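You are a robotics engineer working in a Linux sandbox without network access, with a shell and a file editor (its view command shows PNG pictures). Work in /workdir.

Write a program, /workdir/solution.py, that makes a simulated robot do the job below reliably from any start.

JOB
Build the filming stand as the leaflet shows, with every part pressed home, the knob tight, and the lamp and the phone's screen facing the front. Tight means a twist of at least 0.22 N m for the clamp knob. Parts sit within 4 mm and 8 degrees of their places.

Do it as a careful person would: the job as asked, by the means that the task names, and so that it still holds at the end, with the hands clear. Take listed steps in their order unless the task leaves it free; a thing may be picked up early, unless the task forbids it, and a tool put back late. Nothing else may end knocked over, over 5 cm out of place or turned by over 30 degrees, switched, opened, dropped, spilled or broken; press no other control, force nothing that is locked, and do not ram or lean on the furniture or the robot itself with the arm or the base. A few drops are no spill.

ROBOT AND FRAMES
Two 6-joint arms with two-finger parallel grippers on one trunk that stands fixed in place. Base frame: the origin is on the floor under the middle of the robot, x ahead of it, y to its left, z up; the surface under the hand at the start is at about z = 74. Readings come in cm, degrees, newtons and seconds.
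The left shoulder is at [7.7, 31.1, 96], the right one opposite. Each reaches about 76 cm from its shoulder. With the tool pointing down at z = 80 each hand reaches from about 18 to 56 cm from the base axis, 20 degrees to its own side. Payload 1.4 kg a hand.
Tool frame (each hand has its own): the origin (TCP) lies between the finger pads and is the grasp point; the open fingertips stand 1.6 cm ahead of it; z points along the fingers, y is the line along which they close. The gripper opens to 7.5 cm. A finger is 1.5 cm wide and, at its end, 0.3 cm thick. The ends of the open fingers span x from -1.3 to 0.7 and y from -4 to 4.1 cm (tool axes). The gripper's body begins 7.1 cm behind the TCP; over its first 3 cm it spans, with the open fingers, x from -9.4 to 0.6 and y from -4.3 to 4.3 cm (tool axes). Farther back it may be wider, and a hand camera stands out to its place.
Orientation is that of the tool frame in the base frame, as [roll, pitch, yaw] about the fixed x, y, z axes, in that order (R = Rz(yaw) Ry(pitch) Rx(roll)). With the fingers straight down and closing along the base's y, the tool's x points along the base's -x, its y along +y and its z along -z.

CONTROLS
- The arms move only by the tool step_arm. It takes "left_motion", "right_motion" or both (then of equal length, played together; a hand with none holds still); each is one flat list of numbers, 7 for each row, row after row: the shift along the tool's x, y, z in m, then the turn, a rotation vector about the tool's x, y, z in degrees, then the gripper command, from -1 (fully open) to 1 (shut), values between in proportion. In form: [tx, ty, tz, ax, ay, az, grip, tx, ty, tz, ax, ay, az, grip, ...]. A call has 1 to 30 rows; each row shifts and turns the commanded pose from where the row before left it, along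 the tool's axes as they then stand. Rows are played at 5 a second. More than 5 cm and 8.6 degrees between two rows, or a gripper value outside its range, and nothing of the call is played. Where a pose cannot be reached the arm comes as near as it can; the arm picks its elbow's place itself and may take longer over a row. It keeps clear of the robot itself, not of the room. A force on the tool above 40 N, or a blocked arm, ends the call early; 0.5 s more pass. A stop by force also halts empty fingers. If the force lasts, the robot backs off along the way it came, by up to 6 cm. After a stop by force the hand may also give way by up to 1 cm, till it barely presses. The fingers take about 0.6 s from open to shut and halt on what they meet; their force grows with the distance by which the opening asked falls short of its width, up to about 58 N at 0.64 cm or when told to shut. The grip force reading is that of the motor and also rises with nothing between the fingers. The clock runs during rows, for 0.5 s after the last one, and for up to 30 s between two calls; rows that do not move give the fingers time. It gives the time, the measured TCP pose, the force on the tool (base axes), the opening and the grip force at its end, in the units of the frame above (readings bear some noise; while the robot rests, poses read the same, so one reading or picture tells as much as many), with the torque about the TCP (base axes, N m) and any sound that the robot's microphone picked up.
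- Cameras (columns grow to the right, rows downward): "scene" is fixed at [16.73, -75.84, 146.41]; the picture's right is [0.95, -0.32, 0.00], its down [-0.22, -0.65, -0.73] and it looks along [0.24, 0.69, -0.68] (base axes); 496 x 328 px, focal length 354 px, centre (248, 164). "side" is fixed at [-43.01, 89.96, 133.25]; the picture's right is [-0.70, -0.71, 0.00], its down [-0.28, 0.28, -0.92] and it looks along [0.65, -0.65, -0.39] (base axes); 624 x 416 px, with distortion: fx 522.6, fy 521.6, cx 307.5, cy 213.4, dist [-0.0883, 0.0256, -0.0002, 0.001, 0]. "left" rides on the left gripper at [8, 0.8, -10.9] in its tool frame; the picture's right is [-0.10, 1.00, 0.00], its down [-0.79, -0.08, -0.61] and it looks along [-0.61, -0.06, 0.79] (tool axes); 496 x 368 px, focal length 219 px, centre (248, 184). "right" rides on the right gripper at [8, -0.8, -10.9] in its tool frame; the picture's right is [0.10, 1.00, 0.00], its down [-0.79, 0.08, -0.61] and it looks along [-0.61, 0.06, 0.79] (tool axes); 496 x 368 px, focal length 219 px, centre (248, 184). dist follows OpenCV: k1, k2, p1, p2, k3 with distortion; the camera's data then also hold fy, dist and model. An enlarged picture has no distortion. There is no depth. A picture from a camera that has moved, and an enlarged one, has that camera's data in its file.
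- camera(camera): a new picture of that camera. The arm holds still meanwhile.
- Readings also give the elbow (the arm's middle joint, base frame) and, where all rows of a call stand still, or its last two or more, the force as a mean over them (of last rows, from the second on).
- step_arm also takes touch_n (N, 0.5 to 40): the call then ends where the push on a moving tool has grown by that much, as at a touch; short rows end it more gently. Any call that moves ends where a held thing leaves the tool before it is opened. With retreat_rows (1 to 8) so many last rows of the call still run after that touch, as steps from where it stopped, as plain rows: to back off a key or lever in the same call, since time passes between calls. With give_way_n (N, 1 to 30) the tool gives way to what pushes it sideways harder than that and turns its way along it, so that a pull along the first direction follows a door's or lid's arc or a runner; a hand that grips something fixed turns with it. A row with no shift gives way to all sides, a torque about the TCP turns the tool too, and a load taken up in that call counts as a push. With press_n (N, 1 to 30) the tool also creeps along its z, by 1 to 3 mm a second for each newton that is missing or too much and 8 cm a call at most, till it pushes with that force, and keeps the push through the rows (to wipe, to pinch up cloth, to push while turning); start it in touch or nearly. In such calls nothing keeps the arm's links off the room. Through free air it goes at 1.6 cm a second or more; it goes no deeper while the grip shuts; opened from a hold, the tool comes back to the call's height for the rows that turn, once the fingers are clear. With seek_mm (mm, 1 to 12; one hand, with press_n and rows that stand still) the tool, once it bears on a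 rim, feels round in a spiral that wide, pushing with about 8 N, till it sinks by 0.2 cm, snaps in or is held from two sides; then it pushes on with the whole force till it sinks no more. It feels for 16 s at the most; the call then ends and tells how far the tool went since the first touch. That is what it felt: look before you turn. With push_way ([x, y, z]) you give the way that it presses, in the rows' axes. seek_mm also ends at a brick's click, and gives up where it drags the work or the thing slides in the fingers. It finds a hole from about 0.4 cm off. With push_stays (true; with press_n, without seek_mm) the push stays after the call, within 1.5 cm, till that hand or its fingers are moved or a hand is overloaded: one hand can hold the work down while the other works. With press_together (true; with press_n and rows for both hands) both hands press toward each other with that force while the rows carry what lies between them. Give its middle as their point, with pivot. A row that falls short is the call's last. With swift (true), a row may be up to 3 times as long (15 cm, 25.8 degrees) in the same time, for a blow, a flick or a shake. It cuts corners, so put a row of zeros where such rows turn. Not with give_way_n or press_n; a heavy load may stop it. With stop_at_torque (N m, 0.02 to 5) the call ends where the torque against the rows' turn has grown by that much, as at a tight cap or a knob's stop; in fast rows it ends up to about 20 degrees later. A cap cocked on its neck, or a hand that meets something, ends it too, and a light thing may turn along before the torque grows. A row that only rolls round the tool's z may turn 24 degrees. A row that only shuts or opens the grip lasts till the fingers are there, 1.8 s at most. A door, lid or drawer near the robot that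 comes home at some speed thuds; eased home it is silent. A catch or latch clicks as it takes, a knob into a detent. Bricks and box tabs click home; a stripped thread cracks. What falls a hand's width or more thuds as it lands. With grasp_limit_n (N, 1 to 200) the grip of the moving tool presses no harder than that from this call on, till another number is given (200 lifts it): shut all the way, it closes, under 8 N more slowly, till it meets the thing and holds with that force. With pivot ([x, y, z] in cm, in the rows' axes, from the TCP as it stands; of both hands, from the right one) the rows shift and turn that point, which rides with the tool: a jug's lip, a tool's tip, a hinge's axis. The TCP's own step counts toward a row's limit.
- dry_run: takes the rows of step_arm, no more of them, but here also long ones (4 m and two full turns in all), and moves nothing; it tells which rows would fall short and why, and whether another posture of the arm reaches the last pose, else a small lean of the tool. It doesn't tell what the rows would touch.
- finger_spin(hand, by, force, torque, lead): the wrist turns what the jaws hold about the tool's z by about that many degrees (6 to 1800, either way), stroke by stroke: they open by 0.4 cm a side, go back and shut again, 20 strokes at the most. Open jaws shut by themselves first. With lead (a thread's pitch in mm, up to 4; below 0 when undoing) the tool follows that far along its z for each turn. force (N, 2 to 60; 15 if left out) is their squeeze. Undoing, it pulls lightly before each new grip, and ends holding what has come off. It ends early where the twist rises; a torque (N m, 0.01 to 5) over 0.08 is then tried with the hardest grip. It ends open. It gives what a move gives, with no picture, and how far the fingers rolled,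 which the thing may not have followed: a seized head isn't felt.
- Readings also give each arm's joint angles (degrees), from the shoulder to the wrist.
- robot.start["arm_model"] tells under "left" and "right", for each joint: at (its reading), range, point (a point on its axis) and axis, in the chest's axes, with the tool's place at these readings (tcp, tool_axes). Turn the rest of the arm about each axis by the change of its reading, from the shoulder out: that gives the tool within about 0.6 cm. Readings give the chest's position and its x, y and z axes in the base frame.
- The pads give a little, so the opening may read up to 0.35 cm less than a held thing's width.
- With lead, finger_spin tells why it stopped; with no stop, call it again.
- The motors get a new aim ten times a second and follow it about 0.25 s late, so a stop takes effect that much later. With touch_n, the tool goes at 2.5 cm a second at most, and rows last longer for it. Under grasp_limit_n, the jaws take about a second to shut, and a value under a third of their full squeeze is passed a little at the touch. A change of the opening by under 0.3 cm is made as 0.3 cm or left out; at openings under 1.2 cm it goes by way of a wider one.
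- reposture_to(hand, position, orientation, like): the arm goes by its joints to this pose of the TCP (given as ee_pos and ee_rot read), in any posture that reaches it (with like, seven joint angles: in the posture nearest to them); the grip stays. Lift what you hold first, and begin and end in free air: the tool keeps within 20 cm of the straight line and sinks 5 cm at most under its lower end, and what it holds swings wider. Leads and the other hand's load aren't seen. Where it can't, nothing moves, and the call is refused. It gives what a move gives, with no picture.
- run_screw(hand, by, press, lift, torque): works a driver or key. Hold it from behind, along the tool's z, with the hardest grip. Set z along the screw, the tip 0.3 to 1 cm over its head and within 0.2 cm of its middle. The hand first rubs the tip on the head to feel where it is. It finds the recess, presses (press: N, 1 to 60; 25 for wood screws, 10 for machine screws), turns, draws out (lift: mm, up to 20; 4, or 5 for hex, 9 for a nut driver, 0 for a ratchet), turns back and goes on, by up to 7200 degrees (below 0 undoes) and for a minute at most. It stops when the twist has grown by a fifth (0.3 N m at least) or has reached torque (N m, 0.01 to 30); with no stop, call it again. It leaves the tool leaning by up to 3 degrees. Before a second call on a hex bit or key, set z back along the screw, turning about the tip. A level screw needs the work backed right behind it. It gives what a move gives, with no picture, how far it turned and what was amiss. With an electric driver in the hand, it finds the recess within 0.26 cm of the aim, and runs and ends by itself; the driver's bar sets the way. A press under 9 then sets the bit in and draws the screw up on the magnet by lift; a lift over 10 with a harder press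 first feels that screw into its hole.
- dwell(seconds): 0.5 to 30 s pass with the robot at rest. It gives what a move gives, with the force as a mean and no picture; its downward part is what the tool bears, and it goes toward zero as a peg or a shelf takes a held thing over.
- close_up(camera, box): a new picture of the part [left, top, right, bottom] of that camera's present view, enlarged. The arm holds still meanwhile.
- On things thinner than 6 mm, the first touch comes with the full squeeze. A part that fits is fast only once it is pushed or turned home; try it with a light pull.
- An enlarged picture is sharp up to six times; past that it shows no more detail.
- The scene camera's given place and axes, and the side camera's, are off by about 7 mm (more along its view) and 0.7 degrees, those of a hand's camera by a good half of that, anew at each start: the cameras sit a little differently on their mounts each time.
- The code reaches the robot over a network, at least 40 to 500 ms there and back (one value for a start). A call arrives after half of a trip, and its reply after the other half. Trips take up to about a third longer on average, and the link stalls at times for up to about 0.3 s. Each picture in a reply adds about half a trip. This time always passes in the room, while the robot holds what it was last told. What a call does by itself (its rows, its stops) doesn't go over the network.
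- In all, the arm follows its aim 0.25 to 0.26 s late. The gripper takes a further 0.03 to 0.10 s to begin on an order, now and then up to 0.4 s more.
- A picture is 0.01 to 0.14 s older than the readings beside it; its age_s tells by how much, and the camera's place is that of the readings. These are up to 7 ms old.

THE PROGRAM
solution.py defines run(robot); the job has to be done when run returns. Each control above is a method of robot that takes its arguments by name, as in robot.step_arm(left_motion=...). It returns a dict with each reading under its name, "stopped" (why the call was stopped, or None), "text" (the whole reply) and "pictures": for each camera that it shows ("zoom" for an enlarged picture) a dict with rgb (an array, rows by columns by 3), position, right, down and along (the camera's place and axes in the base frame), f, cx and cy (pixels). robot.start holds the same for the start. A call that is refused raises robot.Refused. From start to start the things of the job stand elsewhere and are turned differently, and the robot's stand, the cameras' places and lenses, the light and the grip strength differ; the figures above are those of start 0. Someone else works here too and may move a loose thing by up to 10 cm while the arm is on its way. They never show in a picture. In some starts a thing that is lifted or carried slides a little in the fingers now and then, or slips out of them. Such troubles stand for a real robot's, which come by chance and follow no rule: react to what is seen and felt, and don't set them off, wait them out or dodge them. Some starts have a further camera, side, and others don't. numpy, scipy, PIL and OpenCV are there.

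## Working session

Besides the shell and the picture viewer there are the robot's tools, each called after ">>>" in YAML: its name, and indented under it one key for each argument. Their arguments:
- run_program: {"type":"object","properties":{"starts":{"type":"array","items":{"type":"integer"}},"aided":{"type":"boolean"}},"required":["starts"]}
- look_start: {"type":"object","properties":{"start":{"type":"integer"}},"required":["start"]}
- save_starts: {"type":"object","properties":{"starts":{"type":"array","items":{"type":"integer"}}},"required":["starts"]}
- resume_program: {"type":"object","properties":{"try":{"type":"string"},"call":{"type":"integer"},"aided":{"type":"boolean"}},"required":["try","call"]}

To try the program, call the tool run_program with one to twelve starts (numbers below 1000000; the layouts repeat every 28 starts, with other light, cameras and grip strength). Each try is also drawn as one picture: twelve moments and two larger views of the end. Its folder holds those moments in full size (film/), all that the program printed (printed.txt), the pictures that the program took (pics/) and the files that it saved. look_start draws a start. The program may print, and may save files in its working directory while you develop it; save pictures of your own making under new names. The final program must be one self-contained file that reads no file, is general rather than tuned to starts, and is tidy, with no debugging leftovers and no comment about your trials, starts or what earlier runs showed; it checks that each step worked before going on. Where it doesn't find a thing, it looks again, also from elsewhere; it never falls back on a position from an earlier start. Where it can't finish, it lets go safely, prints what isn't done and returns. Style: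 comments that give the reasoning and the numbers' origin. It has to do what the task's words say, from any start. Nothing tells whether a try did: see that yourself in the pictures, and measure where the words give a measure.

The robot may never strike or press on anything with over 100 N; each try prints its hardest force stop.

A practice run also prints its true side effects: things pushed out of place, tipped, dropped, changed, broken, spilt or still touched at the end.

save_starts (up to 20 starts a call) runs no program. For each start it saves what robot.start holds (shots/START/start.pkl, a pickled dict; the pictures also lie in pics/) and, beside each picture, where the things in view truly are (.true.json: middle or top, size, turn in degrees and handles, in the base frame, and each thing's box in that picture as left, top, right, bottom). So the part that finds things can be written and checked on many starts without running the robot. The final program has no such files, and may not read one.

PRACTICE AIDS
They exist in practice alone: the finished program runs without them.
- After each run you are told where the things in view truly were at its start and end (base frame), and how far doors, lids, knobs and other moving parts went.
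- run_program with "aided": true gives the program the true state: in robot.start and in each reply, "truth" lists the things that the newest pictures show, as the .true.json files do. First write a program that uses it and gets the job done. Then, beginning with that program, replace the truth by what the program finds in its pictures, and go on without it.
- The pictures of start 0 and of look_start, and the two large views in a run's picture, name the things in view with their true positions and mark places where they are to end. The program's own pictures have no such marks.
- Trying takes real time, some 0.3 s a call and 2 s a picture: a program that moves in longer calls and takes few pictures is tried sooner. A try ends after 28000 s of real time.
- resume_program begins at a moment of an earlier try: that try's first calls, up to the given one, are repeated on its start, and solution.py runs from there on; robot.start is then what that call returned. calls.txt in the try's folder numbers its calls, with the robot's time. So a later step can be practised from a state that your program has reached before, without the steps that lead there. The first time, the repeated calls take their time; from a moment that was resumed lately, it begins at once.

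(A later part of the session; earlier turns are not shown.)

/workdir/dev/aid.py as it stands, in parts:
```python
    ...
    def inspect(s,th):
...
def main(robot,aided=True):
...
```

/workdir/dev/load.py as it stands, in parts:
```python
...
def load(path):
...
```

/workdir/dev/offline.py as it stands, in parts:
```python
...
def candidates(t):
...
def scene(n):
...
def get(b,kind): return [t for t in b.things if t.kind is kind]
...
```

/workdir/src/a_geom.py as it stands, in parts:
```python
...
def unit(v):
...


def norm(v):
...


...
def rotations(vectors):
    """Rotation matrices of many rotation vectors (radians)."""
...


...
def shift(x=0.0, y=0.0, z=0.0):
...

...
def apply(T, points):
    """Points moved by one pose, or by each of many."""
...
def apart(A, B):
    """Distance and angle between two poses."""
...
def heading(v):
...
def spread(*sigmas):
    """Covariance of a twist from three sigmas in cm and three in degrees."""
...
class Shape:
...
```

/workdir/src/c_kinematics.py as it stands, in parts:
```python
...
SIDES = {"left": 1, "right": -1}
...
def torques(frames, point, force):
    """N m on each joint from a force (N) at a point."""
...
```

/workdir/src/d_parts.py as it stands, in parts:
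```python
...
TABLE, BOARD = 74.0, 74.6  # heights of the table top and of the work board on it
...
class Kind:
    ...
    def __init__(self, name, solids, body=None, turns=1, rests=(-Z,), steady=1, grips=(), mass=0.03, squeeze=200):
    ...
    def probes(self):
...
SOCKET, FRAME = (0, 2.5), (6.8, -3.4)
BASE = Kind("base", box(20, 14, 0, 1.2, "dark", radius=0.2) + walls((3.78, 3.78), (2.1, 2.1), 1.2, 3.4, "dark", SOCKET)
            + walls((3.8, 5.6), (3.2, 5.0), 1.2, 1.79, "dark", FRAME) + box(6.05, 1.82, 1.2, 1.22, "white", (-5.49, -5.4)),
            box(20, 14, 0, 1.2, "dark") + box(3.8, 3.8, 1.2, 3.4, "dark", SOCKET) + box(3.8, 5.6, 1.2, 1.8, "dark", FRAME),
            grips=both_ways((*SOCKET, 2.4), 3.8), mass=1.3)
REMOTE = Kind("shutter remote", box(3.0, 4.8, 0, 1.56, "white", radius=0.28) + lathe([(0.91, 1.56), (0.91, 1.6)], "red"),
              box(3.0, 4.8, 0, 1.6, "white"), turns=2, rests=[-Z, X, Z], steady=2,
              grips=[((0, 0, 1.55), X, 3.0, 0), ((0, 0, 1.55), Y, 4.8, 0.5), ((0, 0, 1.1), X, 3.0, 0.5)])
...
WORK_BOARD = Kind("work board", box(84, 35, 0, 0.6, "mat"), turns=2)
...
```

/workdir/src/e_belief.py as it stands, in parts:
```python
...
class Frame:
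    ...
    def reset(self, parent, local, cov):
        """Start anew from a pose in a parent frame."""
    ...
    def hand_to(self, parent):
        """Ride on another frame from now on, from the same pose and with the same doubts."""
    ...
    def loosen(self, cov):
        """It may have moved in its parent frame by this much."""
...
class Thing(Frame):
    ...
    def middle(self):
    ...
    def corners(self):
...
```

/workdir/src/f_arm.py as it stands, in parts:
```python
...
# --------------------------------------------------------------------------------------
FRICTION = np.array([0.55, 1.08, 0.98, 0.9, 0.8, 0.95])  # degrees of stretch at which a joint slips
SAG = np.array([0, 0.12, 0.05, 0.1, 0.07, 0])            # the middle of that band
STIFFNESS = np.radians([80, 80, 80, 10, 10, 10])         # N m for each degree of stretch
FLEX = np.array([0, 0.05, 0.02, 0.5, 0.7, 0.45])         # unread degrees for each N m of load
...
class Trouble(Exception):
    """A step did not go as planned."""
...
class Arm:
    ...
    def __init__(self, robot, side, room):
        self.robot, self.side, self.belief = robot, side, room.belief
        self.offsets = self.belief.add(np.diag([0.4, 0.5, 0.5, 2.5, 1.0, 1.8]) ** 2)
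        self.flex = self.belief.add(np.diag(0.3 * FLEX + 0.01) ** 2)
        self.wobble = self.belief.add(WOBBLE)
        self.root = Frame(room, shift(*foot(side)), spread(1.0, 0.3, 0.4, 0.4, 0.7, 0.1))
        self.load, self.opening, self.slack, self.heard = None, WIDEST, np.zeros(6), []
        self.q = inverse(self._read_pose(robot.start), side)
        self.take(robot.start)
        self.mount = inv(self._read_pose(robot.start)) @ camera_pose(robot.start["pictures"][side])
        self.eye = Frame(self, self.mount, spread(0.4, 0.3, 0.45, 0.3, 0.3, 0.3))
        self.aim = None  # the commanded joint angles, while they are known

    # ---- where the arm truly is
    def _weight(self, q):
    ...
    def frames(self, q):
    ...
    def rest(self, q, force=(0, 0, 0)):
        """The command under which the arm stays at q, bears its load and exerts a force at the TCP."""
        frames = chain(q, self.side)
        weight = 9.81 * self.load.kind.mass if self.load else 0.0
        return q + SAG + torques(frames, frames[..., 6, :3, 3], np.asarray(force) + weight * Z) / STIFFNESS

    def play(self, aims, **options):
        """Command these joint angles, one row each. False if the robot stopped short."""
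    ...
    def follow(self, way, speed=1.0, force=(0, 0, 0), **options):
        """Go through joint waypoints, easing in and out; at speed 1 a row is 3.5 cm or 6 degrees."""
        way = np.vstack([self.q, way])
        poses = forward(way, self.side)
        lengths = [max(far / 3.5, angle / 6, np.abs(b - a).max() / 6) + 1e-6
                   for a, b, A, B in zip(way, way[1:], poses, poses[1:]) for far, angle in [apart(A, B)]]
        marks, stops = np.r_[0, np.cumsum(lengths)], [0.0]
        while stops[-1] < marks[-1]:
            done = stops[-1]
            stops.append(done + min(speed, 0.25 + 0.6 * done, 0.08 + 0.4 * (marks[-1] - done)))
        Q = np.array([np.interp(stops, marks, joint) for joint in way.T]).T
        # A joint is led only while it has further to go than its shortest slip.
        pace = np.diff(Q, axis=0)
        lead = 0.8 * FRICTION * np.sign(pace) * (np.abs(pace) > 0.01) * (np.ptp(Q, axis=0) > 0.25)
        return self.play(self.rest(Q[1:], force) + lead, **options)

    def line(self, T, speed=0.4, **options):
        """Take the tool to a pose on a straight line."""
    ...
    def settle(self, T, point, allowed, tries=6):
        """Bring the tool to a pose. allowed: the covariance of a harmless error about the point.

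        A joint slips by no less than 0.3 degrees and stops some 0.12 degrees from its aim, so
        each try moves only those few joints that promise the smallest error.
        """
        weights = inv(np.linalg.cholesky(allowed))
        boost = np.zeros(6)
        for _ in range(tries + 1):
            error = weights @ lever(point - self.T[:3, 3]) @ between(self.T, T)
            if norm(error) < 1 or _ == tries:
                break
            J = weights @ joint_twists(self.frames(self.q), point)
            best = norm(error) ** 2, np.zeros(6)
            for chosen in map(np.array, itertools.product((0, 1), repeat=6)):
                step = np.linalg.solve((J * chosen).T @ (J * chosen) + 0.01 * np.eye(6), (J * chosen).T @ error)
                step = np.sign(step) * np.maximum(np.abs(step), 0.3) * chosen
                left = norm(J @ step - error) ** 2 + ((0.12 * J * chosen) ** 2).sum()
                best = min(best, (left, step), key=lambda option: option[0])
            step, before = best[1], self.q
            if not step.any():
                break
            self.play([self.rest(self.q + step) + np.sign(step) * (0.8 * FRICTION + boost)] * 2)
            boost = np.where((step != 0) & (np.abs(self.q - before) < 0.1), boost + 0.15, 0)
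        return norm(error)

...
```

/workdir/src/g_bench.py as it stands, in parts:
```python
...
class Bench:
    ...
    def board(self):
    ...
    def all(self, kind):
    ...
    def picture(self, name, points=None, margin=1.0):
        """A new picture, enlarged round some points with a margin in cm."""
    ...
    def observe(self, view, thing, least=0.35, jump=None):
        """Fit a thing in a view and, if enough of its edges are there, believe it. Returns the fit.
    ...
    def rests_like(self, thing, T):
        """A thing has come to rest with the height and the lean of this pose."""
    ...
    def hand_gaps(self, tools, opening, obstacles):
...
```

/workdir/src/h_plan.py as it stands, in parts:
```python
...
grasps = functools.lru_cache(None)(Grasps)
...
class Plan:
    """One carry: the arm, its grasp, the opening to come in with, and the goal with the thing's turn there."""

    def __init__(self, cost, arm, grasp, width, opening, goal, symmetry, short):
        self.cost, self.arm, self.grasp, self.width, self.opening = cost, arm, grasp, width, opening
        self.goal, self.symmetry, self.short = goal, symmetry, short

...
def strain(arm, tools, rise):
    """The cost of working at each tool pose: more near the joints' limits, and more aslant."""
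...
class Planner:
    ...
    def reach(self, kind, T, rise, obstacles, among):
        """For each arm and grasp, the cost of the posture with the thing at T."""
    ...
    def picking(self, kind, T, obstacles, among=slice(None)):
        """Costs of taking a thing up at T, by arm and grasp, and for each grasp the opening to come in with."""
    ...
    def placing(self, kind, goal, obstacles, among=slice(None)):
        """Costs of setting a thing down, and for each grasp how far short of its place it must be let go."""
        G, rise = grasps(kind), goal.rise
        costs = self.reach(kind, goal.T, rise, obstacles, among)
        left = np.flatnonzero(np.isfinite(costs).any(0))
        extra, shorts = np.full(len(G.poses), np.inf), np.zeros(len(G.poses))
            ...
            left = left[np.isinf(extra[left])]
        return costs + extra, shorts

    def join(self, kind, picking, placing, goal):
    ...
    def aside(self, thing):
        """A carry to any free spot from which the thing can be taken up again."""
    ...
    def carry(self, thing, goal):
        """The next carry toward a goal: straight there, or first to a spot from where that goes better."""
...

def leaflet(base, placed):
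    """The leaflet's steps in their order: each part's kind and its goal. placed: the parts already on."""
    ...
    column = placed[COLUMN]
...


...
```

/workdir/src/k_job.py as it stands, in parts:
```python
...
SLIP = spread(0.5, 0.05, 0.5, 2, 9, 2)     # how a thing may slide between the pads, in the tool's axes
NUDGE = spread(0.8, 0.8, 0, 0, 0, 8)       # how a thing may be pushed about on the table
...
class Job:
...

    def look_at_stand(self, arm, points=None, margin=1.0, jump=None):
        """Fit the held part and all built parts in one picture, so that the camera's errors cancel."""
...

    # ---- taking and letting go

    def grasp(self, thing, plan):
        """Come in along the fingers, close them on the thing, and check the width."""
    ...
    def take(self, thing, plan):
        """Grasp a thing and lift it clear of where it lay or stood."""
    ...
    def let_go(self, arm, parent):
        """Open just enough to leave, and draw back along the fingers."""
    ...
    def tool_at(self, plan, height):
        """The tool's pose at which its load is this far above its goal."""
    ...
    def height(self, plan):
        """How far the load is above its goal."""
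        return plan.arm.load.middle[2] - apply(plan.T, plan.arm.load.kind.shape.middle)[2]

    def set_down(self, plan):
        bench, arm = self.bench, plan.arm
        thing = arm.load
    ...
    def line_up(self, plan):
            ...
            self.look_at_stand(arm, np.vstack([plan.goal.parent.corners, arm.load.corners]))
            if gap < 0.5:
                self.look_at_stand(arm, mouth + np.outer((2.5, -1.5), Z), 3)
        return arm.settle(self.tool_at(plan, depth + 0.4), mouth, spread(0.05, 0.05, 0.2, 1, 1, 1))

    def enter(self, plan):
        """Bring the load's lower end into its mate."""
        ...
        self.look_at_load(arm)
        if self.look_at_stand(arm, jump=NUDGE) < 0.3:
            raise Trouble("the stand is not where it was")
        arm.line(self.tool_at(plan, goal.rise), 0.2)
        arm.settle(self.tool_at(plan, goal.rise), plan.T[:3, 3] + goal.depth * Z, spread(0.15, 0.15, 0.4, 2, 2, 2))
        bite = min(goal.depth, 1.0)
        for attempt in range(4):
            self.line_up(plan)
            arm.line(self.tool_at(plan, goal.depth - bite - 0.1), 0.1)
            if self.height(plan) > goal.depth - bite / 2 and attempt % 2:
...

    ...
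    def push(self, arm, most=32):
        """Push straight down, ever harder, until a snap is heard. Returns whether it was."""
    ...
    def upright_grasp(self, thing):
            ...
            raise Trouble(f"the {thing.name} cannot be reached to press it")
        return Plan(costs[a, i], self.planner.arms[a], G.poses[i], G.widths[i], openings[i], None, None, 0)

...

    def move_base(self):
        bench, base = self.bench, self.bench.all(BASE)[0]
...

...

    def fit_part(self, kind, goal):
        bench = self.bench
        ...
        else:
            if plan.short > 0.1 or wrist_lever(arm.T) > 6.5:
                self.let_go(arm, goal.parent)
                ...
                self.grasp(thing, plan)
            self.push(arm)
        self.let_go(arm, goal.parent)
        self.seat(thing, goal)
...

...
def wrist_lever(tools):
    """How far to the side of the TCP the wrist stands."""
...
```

View /workdir/v/a.png

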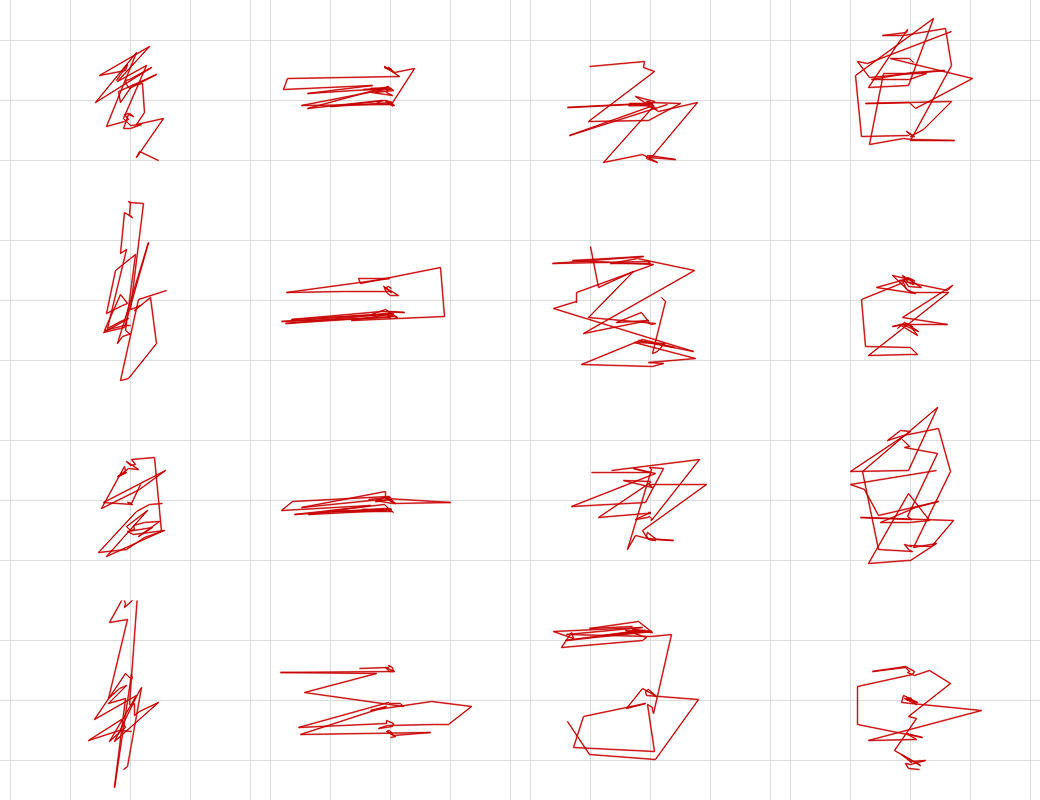

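```bash
cd /workdir && python3 - <<'E'
p='src/f_arm.py';s=open(p).read()
s=s.replace('''FRICTION = np.array([0.55, 1.08, 0.98, 0.9, 0.8, 0.95])  # degrees of stretch at which a joint slips
SAG = np.array([0, 0.12, 0.05, 0.1, 0.07, 0])            # the middle of that band
''','''FRICTION = np.array([0.38, 0.38, 0.38, 0.6, 0.62, 0.6])  # degrees of stretch at which an unloaded joint slips
''')
s=s.replace('''        return q + SAG + torques(frames, frames[..., 6, :3, 3], np.asarray(force) + weight * Z) / STIFFNESS
''','''        return q + torques(frames, frames[..., 6, :3, 3], np.asarray(force) + weight * Z) / STIFFNESS

    def friction(self, q):
        """The stretch that keeps each joint sliding; it grows by an eighth of the joint's load."""
        return FRICTION + np.abs(self._weight(q)) / 8 / STIFFNESS
''')
s=s.replace("lead = 0.8 * FRICTION * np.sign(pace)","lead = self.friction(Q[1:]) * np.sign(pace)")
s=s.replace("np.sign(step) * (0.8 * FRICTION + boost)] * 2)","np.sign(step) * (self.friction(self.q) + boost)] * 2)")
s=s.replace("boost + 0.15, 0)","boost + 0.22, 0)")
s=s.replace('''                self.aim = None
                return False''','''                self.aim = self.q if "now the measured one" in str(reply["stopped"]) else None
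                return False''')
open(p,'w').write(s)

p='src/d_parts.py';s=open(p).read()
s=s.replace("3.8), mass=1.3)","3.8), mass=1.2)");open(p,'w').write(s)

p='src/h_plan.py';s=open(p).read()
s=s.replace('''        return costs + extra, shorts
''','''        if goal.depth:
            # The hand's camera should have the mouth well within its picture, which is 40 degrees to either side.
            for cost, arm in zip(costs, self.arms):
                sight = unit(inv(G.poses @ arm.mount)[:, :3, 3])
                cost += 3 * np.clip((np.degrees(np.arccos(sight[:, 2])) - 25) / 10, 0, 1)
        return costs + extra, shorts
''')
s=s.replace('''def leaflet(base, placed):''','''    def base_path(self, base):
        """A way to slide the base to a good site, past the blocks and past as many parts as may be.

        With its front toward -y and standing a little to the left, every step is within one arm's
        reach. Returns the base's poses and the parts that have to be moved out of its way.
        """
        bench, count = self.bench, 2500
        start = np.r_[apply(base.T, (*SOCKET, 0))[:2], heading(base.T[:, 0])]
        sites = RANDOM.uniform((30, 9, -6), (47, 21, 6), (count, 3))
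        cost = ((sites[:, 0] - 36) / 4) ** 2 + ((sites[:, 1] - 13.5) / 2.5) ** 2 + (sites[:, 2] / 6) ** 2
        vias = start + (sites - start) * RANDOM.random((count, 3)) + RANDOM.normal(size=(count, 3)) * (4, 4, 0)
        cost += (np.linalg.norm((vias - start)[:, :2], axis=1) + np.linalg.norm((sites - vias)[:, :2], axis=1)) / 15
        states = np.concatenate([np.linspace(start + 0 * vias, vias, 13), np.linspace(vias, sites, 13)[1:]]).swapaxes(0, 1)
        paths = np.tile(np.eye(4), (count * 25, 1, 1))
        paths[:, :3, :3] = rotations(np.outer(np.radians(states[..., 2]), Z))
        paths[:, :3, 3] = np.c_[states[..., :2].reshape(-1, 2), np.full(len(paths), BOARD)]
        paths = paths.reshape(count, 25, 4, 4) @ shift(*-np.array(SOCKET))
        # It may hang over the board's edge by 2 cm at the site and 4 cm on its way.
        overhang = (np.abs(apply(inv(bench.board.T) @ paths, BASE.body.corners[:8:2])[..., :2]) - (42, 17.5)).max((2, 3))
        cost += 20 * np.maximum(overhang[:, -1] - 2, 0) + 20 * np.maximum(overhang.max(1) - max(4, overhang[0, 0]), 0)
        best = np.argsort(cost)[:400]
        paths, cost, swept = paths[best], cost[best], {}
        for thing in bench.things:
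            if thing.kind not in (BASE, WORK_BOARD):
                gaps = (np.abs(apply(inv(paths) @ thing.T, thing.kind.probes[:70])[..., :2]) - (10, 7)).max(-1).min(-1)
                lack = np.maximum(np.clip(gaps[:, 0] - 0.2, 0.1, 1.2) - gaps.min(1), 2 - gaps[:, -1])
                if thing.kind.grips and thing.kind.steady:
                    swept[thing] = lack > 0
                    cost += 1.2 * swept[thing]
                else:
                    cost += 20 * np.maximum(lack, 0)
        return paths[cost.argmin()], [thing for thing in swept if swept[thing][cost.argmin()]]

    def dragging(self, base, path):
        """The grasp that takes the base furthest along a path at the least strain, and how far that is."""
        G, obstacles = grasps(BASE), self.bench.obstacles(base)
        costs, openings = self.picking(BASE, base.T, obstacles)
        options = []
        for cost, arm in zip(costs, self.arms):
            left = np.flatnonzero(np.isfinite(cost))
            along = strain(arm, path[:, None] @ G.poses[left], 1.0)
            for i, strains in zip(left, along.T):
                far = int(np.argmax(np.r_[strains, np.inf] > 4))
                options.append((cost[i] + np.max(strains[:far], initial=0) + 3 * (far < len(path)) + 8 * (1 - far / len(path)), far, arm, i))
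        for cost, far, arm, i in sorted(options, key=lambda option: option[0]):
            if far > 1 and self.bench.hand_gaps(path[:far] @ G.poses[i], G.widths[i] + 1.2, obstacles).min() > 0.5:
                return Plan(cost, arm, G.poses[i], G.widths[i], openings[i]), far
        raise Trouble("no grasp to slide the base with")


def leaflet(base, placed):''').replace('''        return plan


    def base_path''','''        return plan

    def base_path''').replace("def __init__(self, cost, arm, grasp, width, opening, goal, symmetry, short):","def __init__(self, cost, arm, grasp, width, opening, goal=None, symmetry=None, short=0.0):")
open(p,'w').write(s)

p='src/k_job.py';s=open(p).read()
a=s.index('    def move_base(');b=s.index('    def fit_part(')
s=s[:a]+'''    def drag(self, base, path, plan):
        """Slide the base along a path. It is too heavy for one hand, which bears just 1.2 kg of it."""
        bench, arm = self.bench, plan.arm
        self.grasp(base, plan)
        base.hand_to(arm)
        arm.load, pull, reached = base, 3.0, 0
        for _ in range(40):
            lacking = [far + angle / 4 for far, angle in (apart(base.T, T) for T in path)]
            reached = int(np.argmin(lacking))
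            if lacking[-1] < 1.2 or arm.width < 2:
                break
            ahead = reached + int(np.argmax(np.r_[lacking[reached + 1:], 9] > 5))
            T, before = path[min(max(ahead, reached + 1), len(path) - 1)] @ inv(base.local), arm.T
            way = (T[:3, 3] - before[:3, 3]) * (1, 1, 0)
            arm.line(T, 0.4, force=pull * way / max(norm(way), 1))
            # The pull that overcomes the base's friction is found by trying.
            short = (T[:3, 3] - arm.T[:3, 3]) @ way / max(norm(way), 1)
            pull = float(np.clip(pull + 1.5 * short, 0, 14))
        base.hand_to(bench.room)
        arm.load = None
        arm.play([arm.rest(arm.q)] * 2)
        self.let_go(arm, bench.room)
        base.loosen(spread(0.6, 0.6, 1, 5, 5, 3))
        bench.rests_like(base, path[0])
        base.checked = False

    def move_base(self):
        bench, base = self.bench, self.bench.all(BASE)[0]
        self.scout.inspect(base)
        path, blocking = self.planner.base_path(base)
        bench.reserved = [(BASE.body, T) for T in path[::2]]
        for thing in sorted(blocking, key=lambda t: -t.middle[2]):
            self.scout.inspect(thing)
            plan = self.planner.aside(thing)
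            self.take(thing, plan)
            self.set_down(plan)
        while len(path) > 1:
            plan, far = self.planner.dragging(base, path)
            self.drag(base, path[:far], plan)
            self.scout.inspect(base)
            path = path[far - 1:]
        bench.reserved = [(Shape(box(32, 24, 0, 20, "black", (2, 0)), None), base.T)]
        self.built.append(base)
        return base

'''+s[b:]
s=s.replace("openings[i], None, None, 0)","openings[i])")
a=s.index('    def look_at_stand(');b=s.index('    # ---- taking and')
s=s[:a]+'''    def look_at_stand(self, arm, points=None, margin=1.0, jump=None, camera=None):
        """Fit the held part and all built parts in one picture, so that the camera's errors cancel."""
        view = self.bench.picture(camera or arm.side, points, margin)
        fits = [self.bench.observe(view, thing, jump=jump if thing.kind is BASE else None) for thing in self.built]
        if arm.load:
            self.bench.observe(view, arm.load, jump=None if camera else SLIP)
        return sum(f.support * f.count for f in fits) / (1 + sum(f.count for f in fits))

'''+s[b:]
s=s.replace('''            if gap < 0.5:
                self.look_at_stand(arm, mouth + np.outer((2.5, -1.5), Z), 3)
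''','''            if gap < 0.5:
                for camera in self.bench.eyes.keys() - SIDES:
                    self.look_at_stand(arm, mouth[None], 6, camera=camera)
                self.look_at_stand(arm, mouth + np.outer((2.5, -1.5), Z), 3)
''')
s=s.replace('''        if self.look_at_stand(arm, jump=NUDGE) < 0.3:
            raise Trouble("the stand is not where it was")
''','''        self.look_at_stand(arm, jump=NUDGE)
''')
s=s.replace("arm.line(self.tool_at(plan, goal.depth - bite - 0.1), 0.1)","arm.line(self.tool_at(plan, goal.depth - bite - 0.3), 0.1)")
s=s.replace("bite = min(goal.depth, 1.0)","bite = min(goal.depth, 0.9)")
s=s.replace('''            if plan.short > 0.1 or wrist_lever(arm.T) > 6.5:''','''            if kind is not REMOTE and (plan.short > 0.1 or wrist_lever(arm.T) > 6.5):''')
s=s.replace("            self.push(arm)\n","            if kind is not REMOTE:\n                self.push(arm)\n")
open(p,'w').write(s)
E
cat > solution.py <<'E'
import sys; sys.path[:0]=['/workdir/src','/workdir/dev']
import aid
def run(robot): aid.main(robot)
E
cat > dev/simjob.py <<'E'
from offline import *
from k_job import *
sl=lambda T:round(math.degrees(math.acos(-T[2,2])))
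def why(b,pl,th,goal):
    o=b.obstacles(th);f=lambda c:np.isfinite(c).sum(1)
    return 'reach',f(pl.reach(th.kind,th.T,2.5,[],slice(None))),'alone',f(pl.picking(th.kind,th.T,[(b.board.kind.body,b.board.T)])[0]),'pick',f(pl.picking(th.kind,th.T,o)[0]),'place',f(pl.placing(th.kind,goal,o)[0]) if goal else ''
def run(n):
    b=scene(n);pl=Planner(b);base=get(b,BASE)[0];placed={};done=[];o=[];t0=time.time();I=np.eye(6)*.01
    for t in b.things:
        if t.kind.steady and len(candidates(t.t))>1:
            # lowest-lying candidate that does not sink
            t.reset(b.room,max(candidates(t.t),key=lambda T:round(apply(T,t.kind.body.corners)[:,2].min(),1)),I)
    path,blocking=pl.base_path(base);b.reserved=[(BASE.body,T) for T in path[::2]]
    o.append(f'site {path[-1][:2,3].round()} clear')
    for th in blocking:
        p=pl.aside(th);o.append(th.name[:4] if p else f'NONE {th.name} {why(b,pl,th,None)}')
        if p: th.reset(b.room,p.T,I)
    while len(path)>1:
        try: p,far=pl.dragging(base,path)
        except Trouble: o.append('NO DRAG');base.reset(b.room,path[-1],I);break
        o.append(f'drag {p.arm.side[0]}{sl(base.T@p.grasp)}');path=path[far-1:];base.reset(b.room,path[0],I)
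    b.reserved=[(Shape(box(32,24,0,20,"black",(2,0)),None),base.T)]
    for kind,goal in leaflet(base,placed):
        th=min([t for t in get(b,kind) if t not in done],key=lambda t:norm(t.middle-goal.T[:3,3]));e=kind.name[:2]+':'
        for k in range(3):
            p=pl.carry(th,goal)
            if not p: e+=f'NONE at {th.middle[:2].round()} up {th.T[:3,2]} {why(b,pl,th,goal)}';break
            e+=p.arm.side[0]
            if p.goal is goal: e+=f'{p.cost:.0f}';break
            th.reset(b.room,p.T,I)
        o.append(e);th.reset(goal.parent,goal.local,I);placed[kind]=th;done.append(th)
    print(n,*o,f'{time.time()-t0:.0f}s',flush=True)
if __name__=='__main__':
    for n in sys.argv[1:]: run(int(n))
E
cat > sj <<'E'
#!/bin/bash
cd /workdir; ./py dev/simjob.py $(seq 0 13) > /tmp/o1 2>&1 & ./py dev/simjob.py $(seq 14 27) > /tmp/o2 2>&1; wait; cat /tmp/o1 /tmp/o2 | sed 's/  */ /g'
E
chmod +x sj; ./sj
```

```text
0 site [36. 10.] clear slee long drag l4 sh:l2 co:NONE at [58. -4.] up [-0.09 -0.99 -0.05] ('reach', array([ 0, 74]), 'alone', array([ 0, 23]), 'pick', array([0, 0]), 'place', array([180, 91])) sl:l7 sh:l5 sl:l2 lo:l2 sl:l2 me:NONE at [56. 11.] up [0. 0. 1.] ('reach', array([30, 10]), 'alone', array([17, 0]), 'pick', array([0, 0]), 'place', array([67, 29])) cl:l2 mi:rr5 la:rl6 cr:NONE at [ 48. -16.] up [0. 0. 1.] ('reach', array([19, 61]), 'alone', array([10, 52]), 'pick', array([0, 0]), 'place', array([59, 71])) wi:NONE at [ 35. -34.] up [ 1. -0.02 0.02] ('reach', array([ 65, 188]), 'alone', array([ 0, 23]), 'pick', array([ 0, 16]), 'place', array([246, 107])) ph:NONE at [ 48. -12.] up [0. 0. 1.] ('reach', array([ 2, 13]), 'alone', array([ 2, 13]), 'pick', array([ 2, 13]), 'place', array([11, 7])) 9s
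1 site [41. 12.] clear medi wind NONE cradle ('reach', array([ 36, 125]), 'alone', array([ 0, 22]), 'pick', array([ 0, 12]), 'place', '') drag l15 sh:l2 co:r6 sl:l2 sh:l5 sl:l3 lo:NONE at [65. 34.] up [0. 0. 1.] ('reach', array([20, 0]), 'alone', array([8, 0]), 'pick', array([6, 0]), 'place', array([27, 33])) sl:l2 me:l2 cl:l3 mi:NONE at [ 49. -40.] up [-0.97 -0.22 -0.09] ('reach', array([ 0, 39]), 'alone', array([ 0, 16]), 'pick', array([0, 1]), 'place', array([119, 75])) la:NONE at [ 57. -42.] up [ 0.93 0.34 -0.14] ('reach', array([ 0, 31]), 'alone', array([0, 0]), 'pick', array([0, 0]), 'place', array([88, 21])) cr:r10 wi:l1 ph:NONE at [ 57. -15.] up [0. 0. 1.] ('reach', array([0, 8]), 'alone', array([0, 8]), 'pick', array([0, 8]), 'place', array([9, 4])) 6s
2 site [38. 10.] clear shor micr drag l23 drag l0 sh:r2 co:rl4 sl:l7 sh:l5 sl:l3 lo:ll2 sl:l2 me:l2 cl:l2 mi:l8 la:NONE at [ 54. -33.] up [-0.99 0.03 -0.16] ('reach', array([ 0, 40]), 'alone', array([0, 0]), 'pick', array([0, 0]), 'place', array([109, 16])) cr:NONE at [ 52. -10.] up [0. 0. 1.] ('reach', array([26, 52]), 'alone', array([17, 43]), 'pick', array([0, 0]), 'place', array([57, 71])) wi:r5 ph:NONE at [52. -6.] up [0. 0. 1.] ('reach', array([4, 9]), 'alone', array([4, 9]), 'pick', array([4, 9]), 'place', array([10, 7])) 6s
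3 site [41. 12.] clear slee medi shut drag l8 sh:r3 co:l4 sl:l2 sh:ll5 sl:l2 lo:NONE at [68. 16.] up [0. 0. 1.] ('reach', array([0, 0]), 'alone', array([0, 0]), 'pick', array([0, 0]), 'place', array([27, 32])) sl:l3 me:l2 cl:l2 mi:lr5 la:NONE at [ 55. -40.] up [ 0.99 -0.05 -0.16] ('reach', array([ 0, 31]), 'alone', array([0, 0]), 'pick', array([0, 0]), 'place', array([88, 20])) cr:NONE at [ 31. -16.] up [0.09 1. 0. ] ('reach', array([58, 75]), 'alone', array([2, 2]), 'pick', array([2, 2]), 'place', array([54, 75])) wi:r4 ph:NONE at [ 57. -13.] up [0. 0. 1.] ('reach', array([0, 8]), 'alone', array([0, 8]), 'pick', array([0, 8]), 'place', array([9, 4])) 6s
4 site [44. 12.] clear drag l4 sh:r4 co:r7 sl:l3 sh:l5 sl:l3 lo:l5 sl:l3 me:l2 cl:l2 mi:NONE at [ 65. -19.] up [-0.94 0.34 -0.09] ('reach', array([ 0, 32]), 'alone', array([0, 4]), 'pick', array([0, 0]), 'place', array([124, 61])) la:NONE at [ 66. -40.] up [ 1. 0.03 -0.02] ('reach', array([ 0, 23]), 'alone', array([0, 2]), 'pick', array([0, 2]), 'place', array([60, 16])) cr:NONE at [ 59. -13.] up [0. 0. 1.] ('reach', array([ 6, 40]), 'alone', array([ 1, 31]), 'pick', array([0, 0]), 'place', array([51, 77])) wi:r4 ph:NONE at [ 59. -10.] up [0. 0. 1.] ('reach', array([0, 5]), 'alone', array([0, 5]), 'pick', array([0, 5]), 'place', array([8, 3])) 4s
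5 site [38. 11.] clear shor long drag l30 sh:l2 co:r6 sl:l2 sh:ll5 sl:l2 lo:l2 sl:l2 me:l2 cl:l2 mi:r5 la:r5 cr:NONE at [ 58. -43.] up [-0.96 0.03 0.29] ('reach', array([ 0, 79]), 'alone', array([0, 0]), 'pick', array([0, 0]), 'place', array([57, 69])) wi:r5 ph:NONE at [ 52. -15.] up [0. 0. 1.] ('reach', array([ 0, 11]), 'alone', array([ 0, 11]), 'pick', array([ 0, 11]), 'place', array([10, 6])) 4s
6 site [41. 11.] clear medi drag l26 sh:r4 co:r11 sl:l2 sh:l5 sl:l3 lo:l2 sl:l2 me:l2 cl:l2 mi:r7 la:NONE at [ 60. -35.] up [ 0.93 -0.36 -0.12] ('reach', array([ 0, 28]), 'alone', array([0, 0]), 'pick', array([0, 0]), 'place', array([89, 22])) cr:NONE at [ 57. -12.] up [0. 0. 1.] ('reach', array([12, 44]), 'alone', array([ 4, 35]), 'pick', array([0, 0]), 'place', array([54, 73])) wi:l4 ph:NONE at [57. -9.] up [0. 0. 1.] ('reach', array([0, 7]), 'alone', array([0, 7]), 'pick', array([0, 7]), 'place', array([9, 5])) 5s
7 site [39. 10.] clear colu drag l4 sh:rr3 co:l4 sl:l3 sh:ll5 sl:l3 lo:l3 sl:l3 me:l2 cl:l2 mi:NONE at [ 50. -36.] up [-0.99 0.09 -0.09] ('reach', array([ 0, 36]), 'alone', array([ 0, 15]), 'pick', array([0, 0]), 'place', array([106, 64])) la:rl6 cr:r8 wi:r10 ph:NONE at [ 42. -12.] up [0. 0. 1.] ('reach', array([ 5, 14]), 'alone', array([ 5, 14]), 'pick', array([ 5, 14]), 'place', array([9, 6])) 6s
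8 site [37. 11.] clear slee drag l8 sh:r2 co:l4 sl:l3 sh:NONE at [62. 29.] up [0. 0. 1.] ('reach', array([0, 0]), 'alone', array([0, 0]), 'pick', array([0, 0]), 'place', array([27, 13])) sl:l3 lo:l2 sl:l2 me:l3 cl:l2 mi:NONE at [63. -3.] up [0.74 0.67 0.09] ('reach', array([ 0, 17]), 'alone', array([0, 2]), 'pick', array([0, 0]), 'place', array([112, 74])) la:r5 cr:NONE at [ 50. -14.] up [0. 0. 1.] ('reach', array([20, 57]), 'alone', array([11, 48]), 'pick', array([0, 0]), 'place', array([57, 69])) wi:NONE at [ 66. -25.] up [0.26 0.97 0.02] ('reach', array([ 0, 194]), 'alone', array([0, 2]), 'pick', array([0, 2]), 'place', array([243, 102])) ph:NONE at [ 50. -10.] up [0. 0. 1.] ('reach', array([ 2, 11]), 'alone', array([ 2, 11]), 'pick', array([ 2, 11]), 'place', array([10, 7])) 5s
9 site [42. 11.] clear long drag l8 sh:r3 co:rl5 sl:l2 sh:NONE at [64. 9.] up [0. 0. 1.] ('reach', array([0, 0]), 'alone', array([0, 0]), 'pick', array([0, 0]), 'place', array([33, 17])) sl:l2 lo:ll2 sl:l4 me:l2 cl:l3 mi:NONE at [64. -1.] up [-0.75 0.65 -0.09] ('reach', array([26, 0]), 'alone', array([1, 0]), 'pick', array([0, 0]), 'place', array([121, 76])) la:r7 cr:NONE at [ 69. -18.] up [-0.03 0.97 -0.22] ('reach', array([ 0, 23]), 'alone', array([0, 0]), 'pick', array([0, 0]), 'place', array([54, 76])) wi:r6 ph:NONE at [ 57. -15.] up [0. 0. 1.] ('reach', array([0, 8]), 'alone', array([0, 8]), 'pick', array([0, 8]), 'place', array([9, 4])) 5s
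10 site [38. 11.] clear slee medi drag l15 sh:r2 co:NONE at [ 65. -15.] up [ 0.09 -1. 0. ] ('reach', array([0, 0]), 'alone', array([0, 0]), 'pick', array([0, 0]), 'place', array([173, 77])) sl:l2 sh:l11 sl:l3 lo:l2 sl:l2 me:l2 cl:l2 mi:rr5 la:r5 cr:NONE at [ 55. -42.] up [ 0.99 -0.03 -0.12] ('reach', array([0, 0]), 'alone', array([0, 0]), 'pick', array([0, 0]), 'place', array([57, 68])) wi:rl1 ph:NONE at [ 52. -15.] up [0. 0. 1.] ('reach', array([ 0, 11]), 'alone', array([ 0, 11]), 'pick', array([ 0, 11]), 'place', array([10, 6])) 6s
11 site [36. 12.] clear shor slee long drag l11 sh:r2 co:r5 sl:l2 sh:lr4 sl:l3 lo:r4 sl:r3 me:NONE at [21. -1.] up [0. 0. 1.] ('reach', array([35, 41]), 'alone', array([0, 0]), 'pick', array([0, 0]), 'place', array([68, 27])) cl:r3 mi:r6 la:NONE at [ 40. -51.] up [ 0.94 -0.32 -0.14] ('reach', array([ 0, 41]), 'alone', array([0, 1]), 'pick', array([0, 0]), 'place', array([119, 29])) cr:NONE at [ 55. -26.] up [ 0.08 -0.95 0.31] ('reach', array([ 0, 90]), 'alone', array([0, 0]), 'pick', array([0, 0]), 'place', array([59, 66])) wi:NONE at [ 22. -18.] up [ 0.45 -0.89 0.02] ('reach', array([ 92, 241]), 'alone', array([ 0, 18]), 'pick', array([ 0, 16]), 'place', array([241, 98])) ph:NONE at [ 42. -25.] up [0. 0. 1.] ('reach', array([ 0, 14]), 'alone', array([ 0, 14]), 'pick', array([ 0, 14]), 'place', array([11, 7])) 6s
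12 site [36. 12.] clear slee drag r30 sh:r2 co:rl4 sl:l2 sh:l5 sl:l2 lo:l2 sl:l2 me:l2 cl:l2 mi:r6 la:r4 cr:NONE at [ 48. -16.] up [0. 0. 1.] ('reach', array([17, 61]), 'alone', array([ 8, 52]), 'pick', array([0, 0]), 'place', array([59, 70])) wi:NONE at [ 28. -32.] up [0.98 0.17 0.02] ('reach', array([ 76, 187]), 'alone', array([ 0, 18]), 'pick', array([ 0, 16]), 'place', array([247, 96])) ph:NONE at [ 48. -12.] up [0. 0. 1.] ('reach', array([ 1, 12]), 'alone', array([ 1, 12]), 'pick', array([ 1, 12]), 'place', array([11, 7])) 5s
13 site [36. 11.] clear NONE cradle ('reach', array([137, 69]), 'alone', array([14, 9]), 'pick', array([14, 9]), 'place', '') drag l8 sh:rl2 co:rl4 sl:NONE at [59. 12.] up [ 0.08 -0.21 0.97] ('reach', array([33, 12]), 'alone', array([0, 0]), 'pick', array([0, 0]), 'place', array([64, 29])) sh:l5 sl:l3 lo:l2 sl:l2 me:l2 cl:l2 mi:l5 la:rl6 cr:NONE at [28. -6.] up [ 0.52 -0.86 0. ] ('reach', array([137, 69]), 'alone', array([14, 9]), 'pick', array([11, 3]), 'place', array([58, 67])) wi:NONE at [ 36. -45.] up [-0.64 -0.73 -0.24] ('reach', array([ 0, 304]), 'alone', array([ 0, 87]), 'pick', array([ 0, 78]), 'place', array([248, 99])) ph:NONE at [ 47. -18.] up [0. 0. 1.] ('reach', array([ 0, 14]), 'alone', array([ 0, 14]), 'pick', array([ 0, 14]), 'place', array([10, 7])) 6s
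14 site [36. 10.] clear shor slee medi drag r15 sh:NONE at [ 63. -48.] up [0. 0. 1.] ('reach', array([ 0, 51]), 'alone', array([0, 1]), 'pick', array([0, 0]), 'place', array([63, 25])) co:NONE at [ 63. -12.] up [ 0.97 0.26 -0.02] ('reach', array([ 0, 34]), 'alone', array([ 0, 21]), 'pick', array([0, 0]), 'place', array([172, 64])) sl:l3 sh:r5 sl:l3 lo:l2 sl:l2 me:l2 cl:l3 mi:rr5 la:NONE at [ 50. -47.] up [-0.41 0.91 0.03] ('reach', array([ 0, 50]), 'alone', array([0, 0]), 'pick', array([0, 0]), 'place', array([115, 30])) cr:NONE at [ 51. -22.] up [0. 0. 1.] ('reach', array([ 0, 59]), 'alone', array([ 0, 50]), 'pick', array([0, 0]), 'place', array([58, 66])) wi:NONE at [ 29. -10.] up [ 0.75 -0.66 0.02] ('reach', array([121, 248]), 'alone', array([11, 51]), 'pick', array([11, 45]), 'place', array([240, 115])) ph:NONE at [ 51. -19.] up [0. 0. 1.] ('reach', array([ 0, 12]), 'alone', array([ 0, 12]), 'pick', array([ 0, 12]), 'place', array([10, 7])) 9s
15 site [37. 9.] clear slee micr NONE cradle ('reach', array([ 57, 135]), 'alone', array([ 3, 22]), 'pick', array([1, 8]), 'place', '') drag l8 sh:r2 co:rl4 sl:l3 sh:l5 sl:l3 lo:l2 sl:l2 me:l2 cl:l2 mi:l6 la:r4 cr:NONE at [41. -7.] up [0.95 0.33 0. ] ('reach', array([ 57, 135]), 'alone', array([ 3, 22]), 'pick', array([0, 5]), 'place', array([57, 66])) wi:l6 ph:NONE at [ 52. -15.] up [0. 0. 1.] ('reach', array([ 0, 11]), 'alone', array([ 0, 11]), 'pick', array([ 0, 11]), 'place', array([10, 7])) 5s
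16 site [37. 11.] clear medi drag l15 sh:r3 co:r6 sl:l3 sh:l5 sl:l3 lo:ll2 sl:l2 me:l2 cl:l2 mi:rr5 la:r5 cr:NONE at [ 51. -14.] up [0. 0. 1.] ('reach', array([20, 55]), 'alone', array([11, 46]), 'pick', array([0, 0]), 'place', array([57, 68])) wi:NONE at [ 47. -40.] up [0.97 0.26 0.02] ('reach', array([ 0, 191]), 'alone', array([ 0, 23]), 'pick', array([ 0, 23]), 'place', array([247, 103])) ph:NONE at [ 51. -10.] up [0. 0. 1.] ('reach', array([ 2, 10]), 'alone', array([ 2, 10]), 'pick', array([ 2, 10]), 'place', array([10, 7])) 5s
17 site [40. 11.] clear shut drag l8 sh:r3 co:l4 sl:l2 sh:l5 sl:l2 lo:ll3 sl:l2 me:l2 cl:l2 mi:NONE at [ 67. -30.] up [ 0.68 -0.73 -0.02] ('reach', array([ 0, 13]), 'alone', array([0, 0]), 'pick', array([0, 0]), 'place', array([119, 74])) la:rl6 cr:NONE at [ 56. -12.] up [0. 0. 1.] ('reach', array([16, 47]), 'alone', array([ 7, 38]), 'pick', array([0, 0]), 'place', array([54, 73])) wi:NONE at [72. -7.] up [-0.54 -0.84 0.02] ('reach', array([ 0, 64]), 'alone', array([0, 0]), 'pick', array([0, 0]), 'place', array([271, 91])) ph:NONE at [56. -8.] up [0. 0. 1.] ('reach', array([1, 7]), 'alone', array([1, 7]), 'pick', array([1, 7]), 'place', array([9, 5])) 6s
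18 site [37. 12.] clear drag l11 sh:l2 co:r2 sl:l2 sh:lr3 sl:l2 lo:l3 sl:l2 me:r6 cl:l2 mi:rr5 la:rl5 cr:NONE at [ 52. -21.] up [ 0.99 -0.1 0. ] ('reach', array([ 0, 124]), 'alone', array([ 0, 22]), 'pick', array([0, 2]), 'place', array([58, 75])) wi:NONE at [ 33. -36.] up [-1. -0.09 0.02] ('reach', array([ 48, 185]), 'alone', array([ 0, 22]), 'pick', array([ 0, 20]), 'place', array([256, 65])) ph:NONE at [ 52. -14.] up [0. 0. 1.] ('reach', array([ 0, 11]), 'alone', array([ 0, 11]), 'pick', array([ 0, 11]), 'place', array([10, 6])) 5s
19 site [38. 11.] clear slee shor medi drag l0 sh:rl2 co:rl4 sl:l2 sh:r5 sl:l2 lo:ll2 sl:l2 me:l2 cl:l2 mi:rr5 la:rl6 cr:NONE at [ 53. -33.] up [ 0.05 -1. 0. ] ('reach', array([ 0, 66]), 'alone', array([ 0, 28]), 'pick', array([ 0, 19]), 'place', array([57, 68])) wi:l4 ph:NONE at [ 41. -22.] up [0. 0. 1.] ('reach', array([ 0, 14]), 'alone', array([ 0, 14]), 'pick', array([ 0, 14]), 'place', array([10, 6])) 8s
20 site [37. 10.] clear slee drag r15 sh:r3 co:r6 sl:l3 sh:lr5 sl:l3 lo:l2 sl:l4 me:l3 cl:r3 mi:r6 la:rl6 cr:NONE at [ 64. -39.] up [ 1. -0.07 0. ] ('reach', array([0, 0]), 'alone', array([0, 0]), 'pick', array([0, 0]), 'place', array([57, 67])) wi:NONE at [ 64. -22.] up [ 0.63 -0.78 0.03] ('reach', array([ 0, 213]), 'alone', array([0, 8]), 'pick', array([0, 8]), 'place', array([246, 113])) ph:NONE at [ 53. -32.] up [0. 0. 1.] ('reach', array([ 0, 11]), 'alone', array([ 0, 11]), 'pick', array([ 0, 11]), 'place', array([10, 7])) 5s
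21 site [42. 11.] clear slee drag l4 sh:l3 co:NONE at [68. 1.] up [ 0.94 0.32 -0.12] ('reach', array([0, 2]), 'alone', array([0, 0]), 'pick', array([0, 0]), 'place', array([175, 57])) sl:l3 sh:NONE at [66. 9.] up [0. 0. 1.] ('reach', array([0, 0]), 'alone', array([0, 0]), 'pick', array([0, 0]), 'place', array([34, 18])) sl:l3 lo:l2 sl:l3 me:l2 cl:l2 mi:rr5 la:NONE at [ 58. -40.] up [-0.42 0.91 0.03] ('reach', array([ 0, 57]), 'alone', array([0, 0]), 'pick', array([0, 0]), 'place', array([92, 18])) cr:NONE at [ 56. -21.] up [-1. 0.07 0. ] ('reach', array([ 0, 110]), 'alone', array([ 0, 18]), 'pick', array([0, 0]), 'place', array([54, 76])) wi:r5 ph:NONE at [ 58. -12.] up [0. 0. 1.] ('reach', array([0, 7]), 'alone', array([0, 7]), 'pick', array([0, 7]), 'place', array([9, 4])) 5s
22 site [36. 11.] clear slee medi drag r15 sh:r5 co:rl4 sl:l3 sh:lr4 sl:l3 lo:l2 sl:r3 me:l2 cl:r3 mi:NONE at [ 58. -51.] up [ 0.98 0.17 -0.09] ('reach', array([ 0, 23]), 'alone', array([0, 9]), 'pick', array([0, 0]), 'place', array([115, 76])) la:rl5 cr:NONE at [ 51. -31.] up [0. 0. 1.] ('reach', array([ 0, 60]), 'alone', array([ 0, 51]), 'pick', array([0, 0]), 'place', array([58, 65])) wi:rl1 ph:NONE at [ 51. -28.] up [0. 0. 1.] ('reach', array([ 0, 13]), 'alone', array([ 0, 13]), 'pick', array([ 0, 13]), 'place', array([10, 7])) 7s
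23 site [37. 11.] clear shor slee drag l8 sh:r3 co:NONE at [64. -5.] up [ 0.78 -0.61 -0.1 ] ('reach', array([8, 0]), 'alone', array([2, 0]), 'pick', array([2, 0]), 'place', array([171, 81])) sl:l2 sh:l5 sl:l2 lo:ll2 sl:l2 me:l2 cl:l2 mi:NONE at [ 39. -21.] up [-0.96 -0.26 -0.09] ('reach', array([ 0, 33]), 'alone', array([ 0, 22]), 'pick', array([0, 1]), 'place', array([116, 75])) la:r5 cr:NONE at [ 51. -14.] up [0. 0. 1.] ('reach', array([19, 56]), 'alone', array([10, 47]), 'pick', array([0, 0]), 'place', array([59, 68])) wi:NONE at [ 32. -29.] up [ 0.98 -0.21 0.02] ('reach', array([ 75, 193]), 'alone', array([ 0, 22]), 'pick', array([ 0, 20]), 'place', array([248, 93])) ph:NONE at [ 51. -10.] up [0. 0. 1.] ('reach', array([ 2, 10]), 'alone', array([ 2, 10]), 'pick', array([ 2, 10]), 'place', array([10, 7])) 6s
24 site [37. 10.] clear slee drag r15 sh:r2 co:rl4 sl:l2 sh:l4 sl:l2 lo:ll2 sl:l2 me:l2 cl:l3 mi:r5 la:rl5 cr:NONE at [ 57. -28.] up [-0.99 0.12 0. ] ('reach', array([ 0, 113]), 'alone', array([ 0, 20]), 'pick', array([0, 0]), 'place', array([57, 66])) wi:r4 ph:NONE at [ 52. -19.] up [0. 0. 1.] ('reach', array([ 0, 11]), 'alone', array([ 0, 11]), 'pick', array([ 0, 11]), 'place', array([10, 7])) 5s
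25 site [37. 11.] clear medi NONE cradle ('reach', array([141, 56]), 'alone', array([22, 2]), 'pick', array([22, 2]), 'place', '') drag r23 NO DRAG sh:r3 co:l4 sl:l3 sh:l5 sl:l3 lo:ll3 sl:l4 me:r4 cl:l2 mi:rr5 la:r5 cr:NONE at [43. 7.] up [-0.8 0.6 0. ] ('reach', array([141, 56]), 'alone', array([22, 2]), 'pick', array([0, 0]), 'place', array([57, 69])) wi:l6 ph:NONE at [ 51. -19.] up [0. 0. 1.] ('reach', array([ 0, 12]), 'alone', array([ 0, 12]), 'pick', array([ 0, 12]), 'place', array([10, 7])) 4s
26 site [41. 11.] clear long wind drag l30 drag l0 sh:l2 co:rl4 sl:l2 sh:l5 sl:l3 lo:l2 sl:l2 me:ll2 cl:l2 mi:r6 la:NONE at [ 54. -23.] up [-0.9 0.02 0.44] ('reach', array([ 37, 141]), 'alone', array([18, 92]), 'pick', array([0, 0]), 'place', array([83, 23])) cr:NONE at [ 56. -18.] up [0. 0. 1.] ('reach', array([ 2, 49]), 'alone', array([ 0, 40]), 'pick', array([0, 0]), 'place', array([54, 74])) wi:r2 ph:NONE at [ 56. -14.] up [0. 0. 1.] ('reach', array([0, 9]), 'alone', array([0, 9]), 'pick', array([0, 9]), 'place', array([9, 5])) 6s
27 site [37. 10.] clear slee medi drag r11 sh:r3 co:rl4 sl:l3 sh:NONE at [66. -4.] up [0. 0. 1.] ('reach', array([0, 0]), 'alone', array([0, 0]), 'pick', array([0, 0]), 'place', array([25, 13])) sl:NONE at [64. 9.] up [-0.11 0.13 0.98] ('reach', array([40, 10]), 'alone', array([0, 0]), 'pick', array([0, 0]), 'place', array([67, 25])) lo:l4 sl:r3 me:l2 cl:r3 mi:rr5 la:NONE at [ 55. -58.] up [ 1. 0.09 -0.02] ('reach', array([ 0, 28]), 'alone', array([0, 5]), 'pick', array([0, 5]), 'place', array([114, 28])) cr:NONE at [ 51. -31.] up [0. 0. 1.] ('reach', array([ 0, 60]), 'alone', array([ 0, 51]), 'pick', array([0, 0]), 'place', array([56, 65])) wi:rl1 ph:NONE at [ 51. -27.] up [0. 0. 1.] ('reach', array([ 0, 13]), 'alone', array([ 0, 13]), 'pick',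 array([ 0, 13]), 'place', array([10, 7])) 8s
```

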